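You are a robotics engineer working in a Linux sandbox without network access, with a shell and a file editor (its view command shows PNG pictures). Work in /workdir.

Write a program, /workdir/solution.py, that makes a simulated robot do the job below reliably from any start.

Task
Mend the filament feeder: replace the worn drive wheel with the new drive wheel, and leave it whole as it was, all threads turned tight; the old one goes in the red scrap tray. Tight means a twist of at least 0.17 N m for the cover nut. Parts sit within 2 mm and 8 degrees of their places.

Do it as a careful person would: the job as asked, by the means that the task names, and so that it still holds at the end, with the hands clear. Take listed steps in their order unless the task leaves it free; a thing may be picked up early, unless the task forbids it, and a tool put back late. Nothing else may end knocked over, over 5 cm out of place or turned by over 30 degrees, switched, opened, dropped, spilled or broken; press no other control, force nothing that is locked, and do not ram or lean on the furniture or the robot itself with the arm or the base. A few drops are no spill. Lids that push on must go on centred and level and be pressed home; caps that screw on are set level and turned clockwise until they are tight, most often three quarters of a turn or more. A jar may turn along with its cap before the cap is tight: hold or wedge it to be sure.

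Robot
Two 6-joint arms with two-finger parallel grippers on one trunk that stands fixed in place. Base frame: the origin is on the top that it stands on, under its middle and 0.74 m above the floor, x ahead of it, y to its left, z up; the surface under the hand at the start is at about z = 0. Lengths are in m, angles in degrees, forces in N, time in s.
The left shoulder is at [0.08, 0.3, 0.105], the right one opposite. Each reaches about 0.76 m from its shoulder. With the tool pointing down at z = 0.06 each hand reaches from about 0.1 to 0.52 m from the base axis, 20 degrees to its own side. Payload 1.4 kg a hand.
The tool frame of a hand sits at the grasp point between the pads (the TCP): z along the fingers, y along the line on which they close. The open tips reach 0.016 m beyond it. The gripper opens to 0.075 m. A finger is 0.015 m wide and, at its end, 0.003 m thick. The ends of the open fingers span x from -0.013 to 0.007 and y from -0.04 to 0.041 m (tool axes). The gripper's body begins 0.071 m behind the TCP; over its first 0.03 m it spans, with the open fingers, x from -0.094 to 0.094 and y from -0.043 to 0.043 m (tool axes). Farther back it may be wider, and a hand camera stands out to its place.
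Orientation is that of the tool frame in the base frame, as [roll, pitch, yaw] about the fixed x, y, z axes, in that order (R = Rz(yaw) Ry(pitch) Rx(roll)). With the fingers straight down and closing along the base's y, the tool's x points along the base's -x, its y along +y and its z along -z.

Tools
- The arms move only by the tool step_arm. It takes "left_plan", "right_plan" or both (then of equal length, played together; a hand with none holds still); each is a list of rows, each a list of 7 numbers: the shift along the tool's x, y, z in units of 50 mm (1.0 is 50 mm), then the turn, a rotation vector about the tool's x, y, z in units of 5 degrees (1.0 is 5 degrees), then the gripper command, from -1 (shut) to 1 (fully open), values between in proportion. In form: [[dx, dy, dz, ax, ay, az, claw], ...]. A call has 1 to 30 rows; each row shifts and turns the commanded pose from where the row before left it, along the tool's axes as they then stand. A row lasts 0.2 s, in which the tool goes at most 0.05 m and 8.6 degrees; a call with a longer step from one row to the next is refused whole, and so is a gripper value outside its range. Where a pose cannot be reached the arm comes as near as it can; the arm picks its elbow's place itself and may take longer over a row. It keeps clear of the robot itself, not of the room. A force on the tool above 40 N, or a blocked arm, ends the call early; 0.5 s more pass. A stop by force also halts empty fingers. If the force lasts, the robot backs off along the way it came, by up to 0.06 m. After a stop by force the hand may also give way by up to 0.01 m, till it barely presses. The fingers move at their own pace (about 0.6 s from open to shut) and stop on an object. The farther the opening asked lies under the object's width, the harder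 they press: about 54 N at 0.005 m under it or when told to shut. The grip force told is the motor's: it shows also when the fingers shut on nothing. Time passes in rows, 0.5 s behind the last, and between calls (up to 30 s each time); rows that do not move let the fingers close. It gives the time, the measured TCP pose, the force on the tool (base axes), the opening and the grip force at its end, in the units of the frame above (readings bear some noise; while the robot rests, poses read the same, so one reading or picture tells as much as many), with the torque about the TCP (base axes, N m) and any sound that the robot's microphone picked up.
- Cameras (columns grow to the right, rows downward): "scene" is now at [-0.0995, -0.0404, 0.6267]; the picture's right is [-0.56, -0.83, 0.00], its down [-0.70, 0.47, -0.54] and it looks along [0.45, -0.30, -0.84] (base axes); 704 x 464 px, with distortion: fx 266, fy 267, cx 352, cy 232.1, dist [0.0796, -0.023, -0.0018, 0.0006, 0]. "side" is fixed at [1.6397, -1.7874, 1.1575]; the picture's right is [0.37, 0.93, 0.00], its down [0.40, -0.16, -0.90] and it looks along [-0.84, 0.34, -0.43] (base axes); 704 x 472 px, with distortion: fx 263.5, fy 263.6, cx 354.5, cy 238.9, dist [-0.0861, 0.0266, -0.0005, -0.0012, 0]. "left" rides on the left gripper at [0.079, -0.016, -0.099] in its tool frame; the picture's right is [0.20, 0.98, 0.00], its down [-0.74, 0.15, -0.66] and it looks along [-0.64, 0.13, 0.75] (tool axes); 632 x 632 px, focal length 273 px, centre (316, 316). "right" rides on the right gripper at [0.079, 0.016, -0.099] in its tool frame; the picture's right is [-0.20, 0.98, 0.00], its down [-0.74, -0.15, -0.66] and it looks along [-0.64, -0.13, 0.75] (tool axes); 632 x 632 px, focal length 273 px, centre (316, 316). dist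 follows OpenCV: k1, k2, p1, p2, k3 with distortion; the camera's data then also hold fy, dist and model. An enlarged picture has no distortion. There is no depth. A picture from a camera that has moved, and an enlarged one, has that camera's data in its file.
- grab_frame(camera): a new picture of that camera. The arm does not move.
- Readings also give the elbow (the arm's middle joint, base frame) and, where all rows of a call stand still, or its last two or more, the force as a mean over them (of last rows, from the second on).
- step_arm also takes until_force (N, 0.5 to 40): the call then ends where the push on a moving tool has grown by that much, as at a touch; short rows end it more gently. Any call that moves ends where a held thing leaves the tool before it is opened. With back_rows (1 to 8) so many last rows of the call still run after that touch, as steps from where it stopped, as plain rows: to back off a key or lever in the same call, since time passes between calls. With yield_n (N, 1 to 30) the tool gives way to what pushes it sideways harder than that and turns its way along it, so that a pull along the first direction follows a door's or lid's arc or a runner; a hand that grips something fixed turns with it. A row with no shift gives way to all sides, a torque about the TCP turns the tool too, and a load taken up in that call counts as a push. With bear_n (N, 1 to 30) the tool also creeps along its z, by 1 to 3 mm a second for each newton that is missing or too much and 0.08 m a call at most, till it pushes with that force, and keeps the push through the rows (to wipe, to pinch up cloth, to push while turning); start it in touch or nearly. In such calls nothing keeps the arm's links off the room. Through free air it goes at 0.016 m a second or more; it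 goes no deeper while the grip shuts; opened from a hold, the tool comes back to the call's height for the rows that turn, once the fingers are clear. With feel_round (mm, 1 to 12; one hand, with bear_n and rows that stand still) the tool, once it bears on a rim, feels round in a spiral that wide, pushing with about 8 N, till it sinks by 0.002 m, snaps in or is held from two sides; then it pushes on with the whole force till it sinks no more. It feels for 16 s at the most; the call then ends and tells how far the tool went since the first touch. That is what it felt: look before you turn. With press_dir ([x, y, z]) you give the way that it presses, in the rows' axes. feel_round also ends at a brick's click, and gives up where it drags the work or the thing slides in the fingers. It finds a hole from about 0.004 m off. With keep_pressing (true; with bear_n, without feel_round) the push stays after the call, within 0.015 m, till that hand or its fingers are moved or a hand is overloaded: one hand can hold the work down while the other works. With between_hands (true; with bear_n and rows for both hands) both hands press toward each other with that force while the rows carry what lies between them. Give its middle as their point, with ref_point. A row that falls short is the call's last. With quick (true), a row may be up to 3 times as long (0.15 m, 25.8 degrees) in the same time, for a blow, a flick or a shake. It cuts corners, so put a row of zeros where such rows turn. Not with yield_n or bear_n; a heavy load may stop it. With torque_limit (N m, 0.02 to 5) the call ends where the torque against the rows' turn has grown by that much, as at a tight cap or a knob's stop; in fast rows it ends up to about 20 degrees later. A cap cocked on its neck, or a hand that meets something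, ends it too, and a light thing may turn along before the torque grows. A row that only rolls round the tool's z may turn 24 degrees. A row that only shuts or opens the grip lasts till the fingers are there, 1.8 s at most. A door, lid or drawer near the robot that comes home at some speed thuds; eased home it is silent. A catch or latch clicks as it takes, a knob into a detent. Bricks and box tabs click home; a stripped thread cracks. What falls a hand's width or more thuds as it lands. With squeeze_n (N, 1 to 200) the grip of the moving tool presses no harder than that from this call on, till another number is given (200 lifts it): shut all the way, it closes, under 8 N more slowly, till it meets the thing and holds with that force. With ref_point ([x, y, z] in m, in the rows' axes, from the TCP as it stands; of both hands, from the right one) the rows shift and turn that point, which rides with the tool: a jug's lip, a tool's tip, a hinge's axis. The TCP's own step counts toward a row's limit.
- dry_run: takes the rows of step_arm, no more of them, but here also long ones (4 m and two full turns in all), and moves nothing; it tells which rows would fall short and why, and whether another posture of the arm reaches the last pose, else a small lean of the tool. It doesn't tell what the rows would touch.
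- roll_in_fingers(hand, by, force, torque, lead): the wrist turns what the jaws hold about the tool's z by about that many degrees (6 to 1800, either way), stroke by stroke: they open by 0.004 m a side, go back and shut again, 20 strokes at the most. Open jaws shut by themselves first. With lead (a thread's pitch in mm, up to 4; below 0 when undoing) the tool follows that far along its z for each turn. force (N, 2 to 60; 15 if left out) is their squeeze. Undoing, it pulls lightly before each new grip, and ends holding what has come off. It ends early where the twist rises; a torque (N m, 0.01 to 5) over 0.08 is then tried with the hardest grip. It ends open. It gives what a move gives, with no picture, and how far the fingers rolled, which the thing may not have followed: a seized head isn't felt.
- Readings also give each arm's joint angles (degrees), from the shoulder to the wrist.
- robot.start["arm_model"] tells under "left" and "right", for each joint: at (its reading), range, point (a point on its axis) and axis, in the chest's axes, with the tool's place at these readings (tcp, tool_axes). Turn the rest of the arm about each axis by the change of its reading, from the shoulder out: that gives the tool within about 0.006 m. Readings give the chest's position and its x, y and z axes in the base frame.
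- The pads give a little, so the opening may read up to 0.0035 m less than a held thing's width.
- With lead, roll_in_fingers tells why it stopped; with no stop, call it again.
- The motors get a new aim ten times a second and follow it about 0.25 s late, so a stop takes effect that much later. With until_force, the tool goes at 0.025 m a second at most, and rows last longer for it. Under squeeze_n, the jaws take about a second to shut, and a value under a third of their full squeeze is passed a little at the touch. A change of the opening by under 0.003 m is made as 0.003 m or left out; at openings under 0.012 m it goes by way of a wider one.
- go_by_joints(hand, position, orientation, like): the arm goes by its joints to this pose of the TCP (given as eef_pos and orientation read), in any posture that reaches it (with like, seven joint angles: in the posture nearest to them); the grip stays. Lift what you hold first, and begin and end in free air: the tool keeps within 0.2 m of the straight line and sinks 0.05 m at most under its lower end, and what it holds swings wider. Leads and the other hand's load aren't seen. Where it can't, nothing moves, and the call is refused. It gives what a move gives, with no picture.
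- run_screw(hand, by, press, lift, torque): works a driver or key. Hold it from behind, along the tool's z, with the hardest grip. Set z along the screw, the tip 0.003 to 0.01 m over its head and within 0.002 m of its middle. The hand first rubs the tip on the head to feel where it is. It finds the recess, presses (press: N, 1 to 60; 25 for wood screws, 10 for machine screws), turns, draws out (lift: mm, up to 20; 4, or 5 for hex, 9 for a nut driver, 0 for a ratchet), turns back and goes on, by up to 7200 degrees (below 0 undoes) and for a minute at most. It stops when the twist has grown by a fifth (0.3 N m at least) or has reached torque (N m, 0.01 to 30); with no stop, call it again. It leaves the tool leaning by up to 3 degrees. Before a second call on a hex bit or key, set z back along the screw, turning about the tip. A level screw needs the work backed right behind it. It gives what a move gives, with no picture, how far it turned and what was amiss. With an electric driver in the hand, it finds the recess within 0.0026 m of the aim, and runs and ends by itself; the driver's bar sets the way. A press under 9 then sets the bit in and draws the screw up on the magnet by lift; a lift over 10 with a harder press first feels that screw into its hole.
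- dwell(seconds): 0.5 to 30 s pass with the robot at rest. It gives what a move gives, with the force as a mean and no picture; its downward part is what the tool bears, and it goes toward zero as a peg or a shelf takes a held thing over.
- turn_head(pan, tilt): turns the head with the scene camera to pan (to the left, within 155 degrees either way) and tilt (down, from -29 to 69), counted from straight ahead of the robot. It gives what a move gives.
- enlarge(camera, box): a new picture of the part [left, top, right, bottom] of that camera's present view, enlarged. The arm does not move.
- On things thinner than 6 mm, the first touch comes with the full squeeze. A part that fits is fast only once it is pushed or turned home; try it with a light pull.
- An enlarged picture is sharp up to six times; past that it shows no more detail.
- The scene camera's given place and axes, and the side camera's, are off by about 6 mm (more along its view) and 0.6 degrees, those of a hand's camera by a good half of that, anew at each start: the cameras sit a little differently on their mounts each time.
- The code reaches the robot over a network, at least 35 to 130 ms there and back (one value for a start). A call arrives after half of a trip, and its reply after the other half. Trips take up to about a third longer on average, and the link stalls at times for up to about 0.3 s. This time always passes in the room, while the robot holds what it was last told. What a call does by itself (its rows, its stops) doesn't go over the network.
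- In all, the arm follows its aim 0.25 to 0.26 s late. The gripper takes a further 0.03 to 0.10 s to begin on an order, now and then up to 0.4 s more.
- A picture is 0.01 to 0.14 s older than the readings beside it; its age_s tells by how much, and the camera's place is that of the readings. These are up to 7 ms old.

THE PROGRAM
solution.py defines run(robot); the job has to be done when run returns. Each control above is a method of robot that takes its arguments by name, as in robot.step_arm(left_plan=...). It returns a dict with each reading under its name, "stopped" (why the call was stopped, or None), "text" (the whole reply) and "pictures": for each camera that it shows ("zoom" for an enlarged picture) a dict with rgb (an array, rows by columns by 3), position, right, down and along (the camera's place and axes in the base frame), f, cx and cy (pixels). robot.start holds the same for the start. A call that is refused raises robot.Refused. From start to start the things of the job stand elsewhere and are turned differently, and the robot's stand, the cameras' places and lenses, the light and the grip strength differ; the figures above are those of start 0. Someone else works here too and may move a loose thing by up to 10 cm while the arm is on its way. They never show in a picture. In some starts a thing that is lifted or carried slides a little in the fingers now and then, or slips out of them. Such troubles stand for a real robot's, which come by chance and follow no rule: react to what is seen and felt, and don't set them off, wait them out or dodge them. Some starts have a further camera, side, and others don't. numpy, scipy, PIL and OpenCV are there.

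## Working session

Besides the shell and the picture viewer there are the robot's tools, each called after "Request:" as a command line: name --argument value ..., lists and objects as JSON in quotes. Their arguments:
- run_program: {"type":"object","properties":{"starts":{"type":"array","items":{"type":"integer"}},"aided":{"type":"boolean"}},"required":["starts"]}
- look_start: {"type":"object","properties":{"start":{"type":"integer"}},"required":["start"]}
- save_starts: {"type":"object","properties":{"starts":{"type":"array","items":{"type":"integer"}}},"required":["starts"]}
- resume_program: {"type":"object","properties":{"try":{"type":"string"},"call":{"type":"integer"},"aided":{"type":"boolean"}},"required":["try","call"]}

Start 0 reads:
time: 0.0
left_eef_pos: [0.306, 0.2943, 0.1244]
left_orientation: [-179.4, -0.5, -179.7]
left_contact_force: [-0.2, -0.6, 0.0]
left_wrist_torque: [-0.01, -0.02, -0.03]
left_grip_width: 0.0749
left_gripper_force: 0.2
left_joint angles: [0.7, 4.3, 0.0, 100.3, 75.8, 89.4, 1.0]
left_elbow: [0.0999, 0.2989, 0.3679]
right_eef_pos: [0.3971, -0.294, 0.1224]
right_orientation: [179.2, -1.3, 179.7]
right_contact_force: [0.0, 0.1, 0.3]
right_wrist_torque: [-0.02, 0.03, 0.01]
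right_grip_width: 0.0749
right_gripper_force: 0.1
right_joint angles: [0.5, 25.9, 0.0, 73.6, 81.8, 89.2, 0.8]
right_elbow: [0.1949, -0.299, 0.343]
chest position: [0.0, 0.0001, 0.105]
chest axes: [[1.0, 0.0, 0.0], [0.0, 1.0, 0.0], [0.0, 0.0, 1.0]]
head pan, tilt: [-33.7, 57.4]
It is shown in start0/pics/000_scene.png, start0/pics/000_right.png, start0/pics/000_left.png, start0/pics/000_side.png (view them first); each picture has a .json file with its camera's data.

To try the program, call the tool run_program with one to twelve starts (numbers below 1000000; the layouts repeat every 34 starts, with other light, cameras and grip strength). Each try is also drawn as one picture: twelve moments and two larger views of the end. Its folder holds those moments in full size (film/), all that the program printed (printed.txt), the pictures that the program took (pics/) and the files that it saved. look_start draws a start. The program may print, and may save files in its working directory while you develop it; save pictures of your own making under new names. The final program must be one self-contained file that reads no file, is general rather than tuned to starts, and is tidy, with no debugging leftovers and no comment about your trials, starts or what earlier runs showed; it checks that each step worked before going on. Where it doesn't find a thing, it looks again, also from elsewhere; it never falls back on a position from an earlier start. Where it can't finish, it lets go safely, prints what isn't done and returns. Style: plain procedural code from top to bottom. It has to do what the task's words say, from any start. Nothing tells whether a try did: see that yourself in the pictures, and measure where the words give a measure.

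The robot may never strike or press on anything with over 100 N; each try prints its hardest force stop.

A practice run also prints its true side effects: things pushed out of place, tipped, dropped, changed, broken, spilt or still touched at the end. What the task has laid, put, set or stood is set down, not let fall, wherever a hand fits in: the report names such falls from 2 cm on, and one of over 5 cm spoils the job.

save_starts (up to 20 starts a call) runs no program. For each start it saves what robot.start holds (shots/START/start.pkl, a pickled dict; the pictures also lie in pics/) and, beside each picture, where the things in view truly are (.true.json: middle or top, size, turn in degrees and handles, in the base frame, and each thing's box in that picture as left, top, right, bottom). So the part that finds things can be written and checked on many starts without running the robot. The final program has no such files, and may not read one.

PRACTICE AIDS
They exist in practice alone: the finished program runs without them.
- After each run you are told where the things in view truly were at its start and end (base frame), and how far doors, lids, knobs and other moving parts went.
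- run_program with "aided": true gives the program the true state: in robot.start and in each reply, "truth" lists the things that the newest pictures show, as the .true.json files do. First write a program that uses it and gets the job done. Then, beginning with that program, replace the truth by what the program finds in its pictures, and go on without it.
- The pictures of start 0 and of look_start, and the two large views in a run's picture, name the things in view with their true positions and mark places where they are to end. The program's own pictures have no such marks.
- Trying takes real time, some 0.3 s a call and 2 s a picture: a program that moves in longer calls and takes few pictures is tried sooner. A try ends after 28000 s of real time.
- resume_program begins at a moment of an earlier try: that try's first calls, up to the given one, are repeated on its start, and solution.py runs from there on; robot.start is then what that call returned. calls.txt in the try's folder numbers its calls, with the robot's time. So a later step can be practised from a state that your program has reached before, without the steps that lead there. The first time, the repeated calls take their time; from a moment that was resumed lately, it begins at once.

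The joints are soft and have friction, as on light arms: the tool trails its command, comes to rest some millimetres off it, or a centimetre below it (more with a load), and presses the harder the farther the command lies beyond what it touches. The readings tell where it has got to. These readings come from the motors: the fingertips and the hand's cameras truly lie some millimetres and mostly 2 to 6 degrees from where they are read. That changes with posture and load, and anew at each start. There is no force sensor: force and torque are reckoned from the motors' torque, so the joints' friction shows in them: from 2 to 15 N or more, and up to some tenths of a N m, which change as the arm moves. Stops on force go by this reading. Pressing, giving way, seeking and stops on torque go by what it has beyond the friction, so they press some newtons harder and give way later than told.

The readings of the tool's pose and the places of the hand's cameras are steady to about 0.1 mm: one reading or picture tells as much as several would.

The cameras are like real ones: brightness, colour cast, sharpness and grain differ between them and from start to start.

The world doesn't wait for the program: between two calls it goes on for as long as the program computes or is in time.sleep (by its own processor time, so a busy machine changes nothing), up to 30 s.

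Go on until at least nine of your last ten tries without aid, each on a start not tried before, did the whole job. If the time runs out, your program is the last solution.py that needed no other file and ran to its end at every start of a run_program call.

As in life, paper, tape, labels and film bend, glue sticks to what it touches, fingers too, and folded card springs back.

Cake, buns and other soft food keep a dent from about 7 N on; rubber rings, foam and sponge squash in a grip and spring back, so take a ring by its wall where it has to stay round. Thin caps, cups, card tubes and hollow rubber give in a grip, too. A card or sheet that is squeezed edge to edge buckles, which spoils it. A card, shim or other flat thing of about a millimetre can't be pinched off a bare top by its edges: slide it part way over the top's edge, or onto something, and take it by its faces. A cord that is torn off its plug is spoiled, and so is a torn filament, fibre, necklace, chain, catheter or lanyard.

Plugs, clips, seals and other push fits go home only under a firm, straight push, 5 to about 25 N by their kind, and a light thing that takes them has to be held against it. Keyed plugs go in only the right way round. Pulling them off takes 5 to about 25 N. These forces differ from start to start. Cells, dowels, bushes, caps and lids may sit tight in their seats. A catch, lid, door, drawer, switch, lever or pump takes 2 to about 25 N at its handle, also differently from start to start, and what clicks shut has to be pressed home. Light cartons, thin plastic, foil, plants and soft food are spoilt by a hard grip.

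```bash
cd /workdir; ls -laR . | head -60; cat start0/pics/*.json; nproc; free -g; python3 -c "import cv2, scipy, numpy; print(cv2.__version__, scipy.__version__, numpy.__version__)"
```

```text
.:
total 16
drwxr-xr-x  4 agent agent 4096 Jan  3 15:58 .
drwxr-xr-x 22 root  root  4096 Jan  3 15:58 ..
drwxr-xr-x  2 agent agent 4096 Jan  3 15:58 pics
drwxr-xr-x  3 agent agent 4096 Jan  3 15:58 start0

./pics:
total 8
drwxr-xr-x 2 agent agent 4096 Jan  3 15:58 .
drwxr-xr-x 4 agent agent 4096 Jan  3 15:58 ..

./start0:
total 12
drwxr-xr-x 3 agent agent 4096 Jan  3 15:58 .
drwxr-xr-x 4 agent agent 4096 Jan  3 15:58 ..
drwxr-xr-x 2 agent agent 4096 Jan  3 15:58 pics

./start0/pics:
total 1916
drwxr-xr-x 2 agent agent   4096 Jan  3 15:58 .
drwxr-xr-x 3 agent agent   4096 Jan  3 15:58 ..
-rw-r--r-- 1 agent agent    194 Jan  1  1970 000_left.json
-rw-r--r-- 1 agent agent 410675 Jan  1  1970 000_left.png
-rw-r--r-- 1 agent agent    200 Jan  1  1970 000_right.json
-rw-r--r-- 1 agent agent 480001 Jan  1  1970 000_right.png
-rw-r--r-- 1 agent agent    275 Jan  1  1970 000_scene.json
-rw-r--r-- 1 agent agent 480406 Jan  1  1970 000_scene.png
-rw-r--r-- 1 agent agent    277 Jan  1  1970 000_side.json
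-rw-r--r-- 1 agent agent 555842 Jan  1  1970 000_side.png
{"position": [0.227, 0.278, 0.2237], "right": [-0.2082, 0.9781, -0.0064], "down": [0.7444, 0.1627, 0.6475], "along": [0.6344, 0.13, -0.762], "f": 273.1, "cx": 316.0, "cy": 316.0, "age_s": 0.101}{"position": [0.3207, -0.2782, 0.2232], "right": [0.2078, 0.9781, 0.0102], "down": [0.7531, -0.1666, 0.6365], "along": [0.6242, -0.1246, -0.7713], "f": 273.1, "cx": 316.0, "cy": 316.0, "age_s": 0.109}{"position": [-0.0995, -0.0404, 0.6267], "right": [-0.555, -0.8318, 0.0], "down": [-0.7009, 0.4676, -0.5386], "along": [0.448, -0.2989, -0.8426], "f": 266.0, "cx": 352.0, "cy": 232.1, "fy": 267.0, "dist": [0.0796, -0.023, -0.0018, 0.0006, 0], "model": "radial", "age_s": 0.1}{"position": [1.6397, -1.7874, 1.1575], "right": [0.3717, 0.9283, 0.0], "down": [0.3954, -0.1583, -0.9047], "along": [-0.8399, 0.3363, -0.426], "f": 263.5, "cx": 354.5, "cy": 238.9, "fy": 263.6, "dist": [-0.0861, 0.0266, -0.0005, -0.0012, 0], "model": "radial", "age_s": 0.084}2
               total        used        free      shared  buff/cache   available
Mem:               3           0           3           0           0           3
Swap:              0           0           0
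4.12.0 1.16.1 2.3.5
```

View /workdir/start0/pics/000_scene.png

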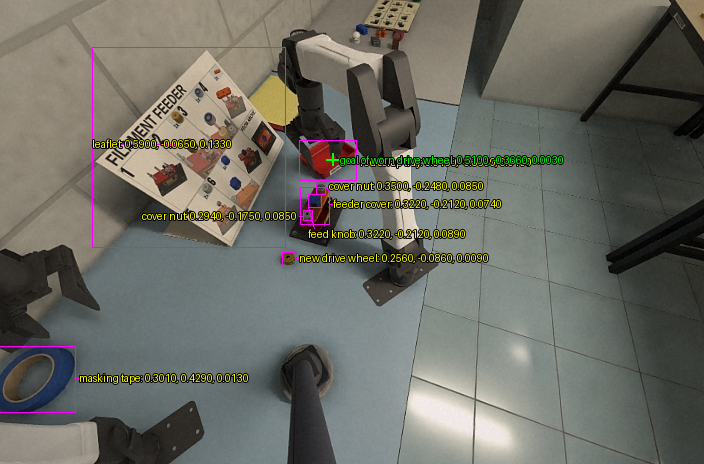

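View /workdir/start0/pics/000_right.png

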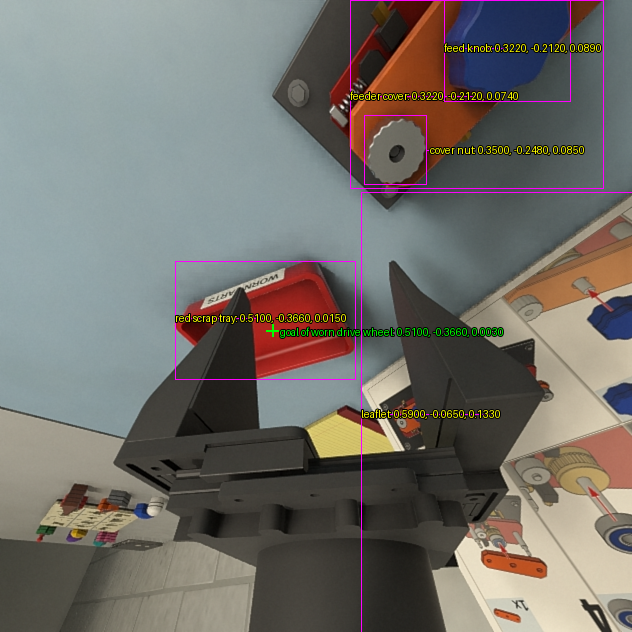

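View /workdir/start0/pics/000_left.png

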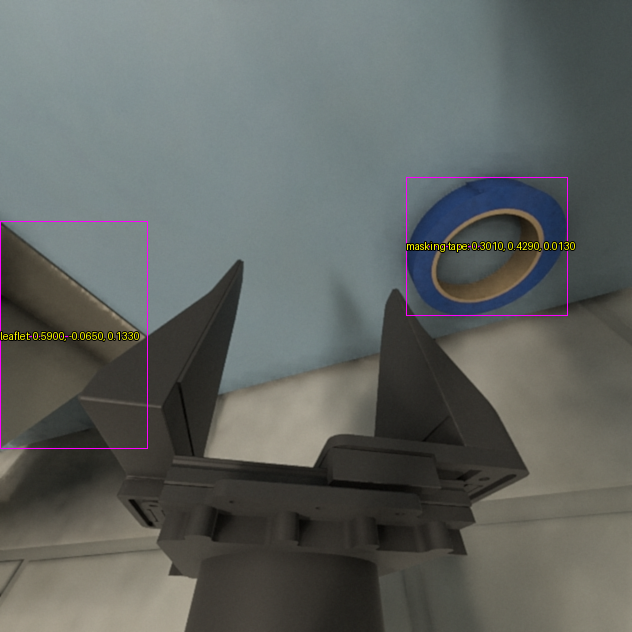

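View /workdir/start0/pics/000_side.png

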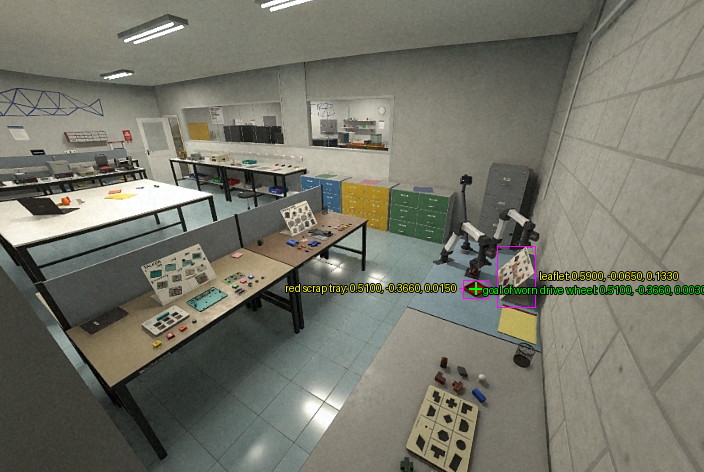

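Request:
save_starts --starts '[0,1,2,3,4,5,6,7,8,9,10,11,12,13,14,15,16,17,18,19]'

```text
shots/0: start.pkl, pics/000_scene.true.json, pics/000_right.true.json, pics/000_left.true.json, pics/000_side.true.json
shots/1: start.pkl, pics/000_scene.true.json, pics/000_right.true.json, pics/000_left.true.json, pics/000_side.true.json
shots/2: start.pkl, pics/000_scene.true.json, pics/000_right.true.json, pics/000_left.true.json, pics/000_side.true.json
shots/3: start.pkl, pics/000_scene.true.json, pics/000_right.true.json, pics/000_left.true.json
shots/4: start.pkl, pics/000_scene.true.json, pics/000_right.true.json, pics/000_left.true.json, pics/000_side.true.json
shots/5: start.pkl, pics/000_scene.true.json, pics/000_right.true.json, pics/000_left.true.json, pics/000_side.true.json
shots/6: start.pkl, pics/000_scene.true.json, pics/000_right.true.json, pics/000_left.true.json
shots/7: start.pkl, pics/000_scene.true.json, pics/000_right.true.json, pics/000_left.true.json, pics/000_side.true.json
shots/8: start.pkl, pics/000_scene.true.json, pics/000_right.true.json, pics/000_left.true.json, pics/000_side.true.json
shots/9: start.pkl, pics/000_scene.true.json, pics/000_right.true.json, pics/000_left.true.json, pics/000_side.true.json
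shots/10: start.pkl, pics/000_scene.true.json, pics/000_right.true.json, pics/000_left.true.json, pics/000_side.true.json
shots/11: start.pkl, pics/000_scene.true.json, pics/000_right.true.json, pics/000_left.true.json, pics/000_side.true.json
shots/12: start.pkl, pics/000_scene.true.json, pics/000_right.true.json, pics/000_left.true.json
shots/13: start.pkl, pics/000_scene.true.json, pics/000_right.true.json, pics/000_left.true.json, pics/000_side.true.json
shots/14: start.pkl, pics/000_scene.true.json, pics/000_right.true.json, pics/000_left.true.json, pics/000_side.true.json
shots/15: start.pkl, pics/000_scene.true.json, pics/000_right.true.json, pics/000_left.true.json, pics/000_side.true.json
shots/16: start.pkl, pics/000_scene.true.json, pics/000_right.true.json, pics/000_left.true.json, pics/000_side.true.json
shots/17: start.pkl, pics/000_scene.true.json, pics/000_right.true.json, pics/000_left.true.json, pics/000_side.true.json
shots/18: start.pkl, pics/000_scene.true.json, pics/000_right.true.json, pics/000_left.true.json
shots/19: start.pkl, pics/000_scene.true.json, pics/000_right.true.json, pics/000_left.true.json
```

```bash
cd /workdir; ls; ls shots/0 shots/0/pics; cat shots/0/pics/*.true.json
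```

```text
pics
shots
start0
shots/0:
pics
start.pkl

shots/0/pics:
000_left.json
000_left.png
000_left.true.json
000_right.json
000_right.png
000_right.true.json
000_scene.json
000_scene.png
000_scene.true.json
000_side.json
000_side.png
000_side.true.json
{"time_s": 0.0, "things": [{"name": "new drive wheel", "centre": [0.256, -0.086, 0.009], "size": [0.03, 0.03, 0.018], "yaw": -29.0, "tilt": 0, "foot_top_z": [0.0, 0.018]}, {"name": "feeder cover", "centre": [0.322, -0.212, 0.074], "size": [0.116, 0.044, 0.009], "yaw": -52.0, "tilt": 0, "foot_top_z": [0.07, 0.079]}, {"name": "cover nut", "centre": [0.294, -0.175, 0.085], "size": [0.024, 0.024, 0.012], "yaw": -52.0, "tilt": 0, "foot_top_z": [0.079, 0.091]}, {"name": "cover nut", "centre": [0.35, -0.248, 0.085], "size": [0.024, 0.024, 0.012], "yaw": -52.0, "tilt": 0, "foot_top_z": [0.079, 0.091]}, {"name": "feed knob", "centre": [0.322, -0.212, 0.089], "size": [0.032, 0.032, 0.016], "yaw": -52.0, "tilt": 0, "foot_top_z": [0.081, 0.097]}, {"name": "red scrap tray", "top": [0.51, -0.366, 0.003], "size": [0.134, 0.094], "yaw": -79.0}, {"name": "masking tape", "centre": [0.301, 0.429, 0.013], "size": [0.112, 0.112, 0.025], "yaw": -52.0, "tilt": 0, "foot_top_z": [0.0, 0.025], "box": [406, 177, 567, 315]}, {"name": "red scrap tray", "centre": [0.51, -0.366, 0.015], "size": [0.15, 0.11, 0.03], "yaw": -79.0, "tilt": 0, "foot_top_z": [0.0, 0.03]}, {"name": "leaflet", "centre": [0.59, -0.065, 0.133], "size": [0.42, 0.193, 0.265], "yaw": -46.0, "tilt": 0, "foot_top_z": [0.0, 0.265], "box": [0, 221, 147, 448]}]}{"time_s": 0.0, "things": [{"name": "new drive wheel", "centre": [0.256, -0.086, 0.009], "size": [0.03, 0.03, 0.018], "yaw": -29.0, "tilt": 0, "foot_top_z": [0.0, 0.018]}, {"name": "feeder cover", "centre": [0.322, -0.212,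 0.074], "size": [0.116, 0.044, 0.009], "yaw": -52.0, "tilt": 0, "foot_top_z": [0.07, 0.079], "box": [350, 0, 603, 188]}, {"name": "cover nut", "centre": [0.294, -0.175, 0.085], "size": [0.024, 0.024, 0.012], "yaw": -52.0, "tilt": 0, "foot_top_z": [0.079, 0.091]}, {"name": "cover nut", "centre": [0.35, -0.248, 0.085], "size": [0.024, 0.024, 0.012], "yaw": -52.0, "tilt": 0, "foot_top_z": [0.079, 0.091], "box": [364, 115, 426, 184]}, {"name": "feed knob", "centre": [0.322, -0.212, 0.089], "size": [0.032, 0.032, 0.016], "yaw": -52.0, "tilt": 0, "foot_top_z": [0.081, 0.097], "box": [444, 0, 570, 101]}, {"name": "red scrap tray", "top": [0.51, -0.366, 0.003], "size": [0.134, 0.094], "yaw": -79.0}, {"name": "masking tape", "centre": [0.301, 0.429, 0.013], "size": [0.112, 0.112, 0.025], "yaw": -52.0, "tilt": 0, "foot_top_z": [0.0, 0.025]}, {"name": "red scrap tray", "centre": [0.51, -0.366, 0.015], "size": [0.15, 0.11, 0.03], "yaw": -79.0, "tilt": 0, "foot_top_z": [0.0, 0.03], "box": [175, 261, 355, 379]}, {"name": "leaflet", "centre": [0.59, -0.065, 0.133], "size": [0.42, 0.193, 0.265], "yaw": -46.0, "tilt": 0, "foot_top_z": [0.0, 0.265], "box": [361, 192, 632, 632]}]}{"time_s": 0.0, "things": [{"name": "new drive wheel", "centre": [0.256, -0.086, 0.009], "size": [0.03, 0.03, 0.018], "yaw": -29.0, "tilt": 0, "foot_top_z": [0.0, 0.018], "box": [282, 252, 295, 265]}, {"name": "feeder cover", "centre": [0.322, -0.212, 0.074], "size": [0.116, 0.044, 0.009], "yaw": -52.0, "tilt": 0, "foot_top_z": [0.07, 0.079], "box": [300, 187, 329, 224]}, {"name": "cover nut", "centre": [0.294, -0.175, 0.085], "size": [0.024, 0.024, 0.012], "yaw": -52.0, "tilt": 0, "foot_top_z": [0.079, 0.091], "box": [303, 210, 312, 220]}, {"name": "cover nut", "centre": [0.35, -0.248, 0.085], "size": [0.024, 0.024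, 0.012], "yaw": -52.0, "tilt": 0, "foot_top_z": [0.079, 0.091], "box": [316, 183, 325, 194]}, {"name": "feed knob", "centre": [0.322, -0.212, 0.089], "size": [0.032, 0.032, 0.016], "yaw": -52.0, "tilt": 0, "foot_top_z": [0.081, 0.097], "box": [308, 194, 321, 207]}, {"name": "red scrap tray", "top": [0.51, -0.366, 0.003], "size": [0.134, 0.094], "yaw": -79.0}, {"name": "masking tape", "centre": [0.301, 0.429, 0.013], "size": [0.112, 0.112, 0.025], "yaw": -52.0, "tilt": 0, "foot_top_z": [0.0, 0.025], "box": [-7, 346, 75, 412]}, {"name": "red scrap tray", "centre": [0.51, -0.366, 0.015], "size": [0.15, 0.11, 0.03], "yaw": -79.0, "tilt": 0, "foot_top_z": [0.0, 0.03], "box": [299, 140, 356, 180]}, {"name": "leaflet", "centre": [0.59, -0.065, 0.133], "size": [0.42, 0.193, 0.265], "yaw": -46.0, "tilt": 0, "foot_top_z": [0.0, 0.265], "box": [92, 47, 285, 247]}]}{"time_s": 0.0, "things": [{"name": "new drive wheel", "centre": [0.256, -0.086, 0.009], "size": [0.03, 0.03, 0.018], "yaw": -29.0, "tilt": 0, "foot_top_z": [0.0, 0.018]}, {"name": "feeder cover", "centre": [0.322, -0.212, 0.074], "size": [0.116, 0.044, 0.009], "yaw": -52.0, "tilt": 0, "foot_top_z": [0.07, 0.079]}, {"name": "cover nut", "centre": [0.294, -0.175, 0.085], "size": [0.024, 0.024, 0.012], "yaw": -52.0, "tilt": 0, "foot_top_z": [0.079, 0.091]}, {"name": "cover nut", "centre": [0.35, -0.248, 0.085], "size": [0.024, 0.024, 0.012], "yaw": -52.0, "tilt": 0, "foot_top_z": [0.079, 0.091]}, {"name": "feed knob", "centre": [0.322, -0.212, 0.089], "size": [0.032, 0.032, 0.016], "yaw": -52.0, "tilt": 0, "foot_top_z": [0.081, 0.097]}, {"name": "red scrap tray", "top": [0.51, -0.366, 0.003], "size": [0.134, 0.094], "yaw": -79.0}, {"name": "masking tape", "centre": [0.301, 0.429, 0.013], "size": [0.112, 0.112, 0.025], "yaw":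 -52.0, "tilt": 0, "foot_top_z": [0.0, 0.025]}, {"name": "red scrap tray", "centre": [0.51, -0.366, 0.015], "size": [0.15, 0.11, 0.03], "yaw": -79.0, "tilt": 0, "foot_top_z": [0.0, 0.03], "box": [463, 280, 488, 298]}, {"name": "leaflet", "centre": [0.59, -0.065, 0.133], "size": [0.42, 0.193, 0.265], "yaw": -46.0, "tilt": 0, "foot_top_z": [0.0, 0.265], "box": [497, 246, 535, 307]}]}
```

Request:
save_starts --starts '[20,21,22,23,24,25,26,27,28,29,30,31,32,33]'

```text
shots/20: start.pkl, pics/000_scene.true.json, pics/000_right.true.json, pics/000_left.true.json, pics/000_side.true.json
shots/21: start.pkl, pics/000_scene.true.json, pics/000_right.true.json, pics/000_left.true.json, pics/000_side.true.json
shots/22: start.pkl, pics/000_scene.true.json, pics/000_right.true.json, pics/000_left.true.json, pics/000_side.true.json
shots/23: start.pkl, pics/000_scene.true.json, pics/000_right.true.json, pics/000_left.true.json, pics/000_side.true.json
shots/24: start.pkl, pics/000_scene.true.json, pics/000_right.true.json, pics/000_left.true.json, pics/000_side.true.json
shots/25: start.pkl, pics/000_scene.true.json, pics/000_right.true.json, pics/000_left.true.json, pics/000_side.true.json
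shots/26: start.pkl, pics/000_scene.true.json, pics/000_right.true.json, pics/000_left.true.json
shots/27: start.pkl, pics/000_scene.true.json, pics/000_right.true.json, pics/000_left.true.json, pics/000_side.true.json
shots/28: start.pkl, pics/000_scene.true.json, pics/000_right.true.json, pics/000_left.true.json, pics/000_side.true.json
shots/29: start.pkl, pics/000_scene.true.json, pics/000_right.true.json, pics/000_left.true.json, pics/000_side.true.json
shots/30: start.pkl, pics/000_scene.true.json, pics/000_right.true.json, pics/000_left.true.json, pics/000_side.true.json
shots/31: start.pkl, pics/000_scene.true.json, pics/000_right.true.json, pics/000_left.true.json, pics/000_side.true.json
shots/32: start.pkl, pics/000_scene.true.json, pics/000_right.true.json, pics/000_left.true.json, pics/000_side.true.json
shots/33: start.pkl, pics/000_scene.true.json, pics/000_right.true.json, pics/000_left.true.json, pics/000_side.true.json
```

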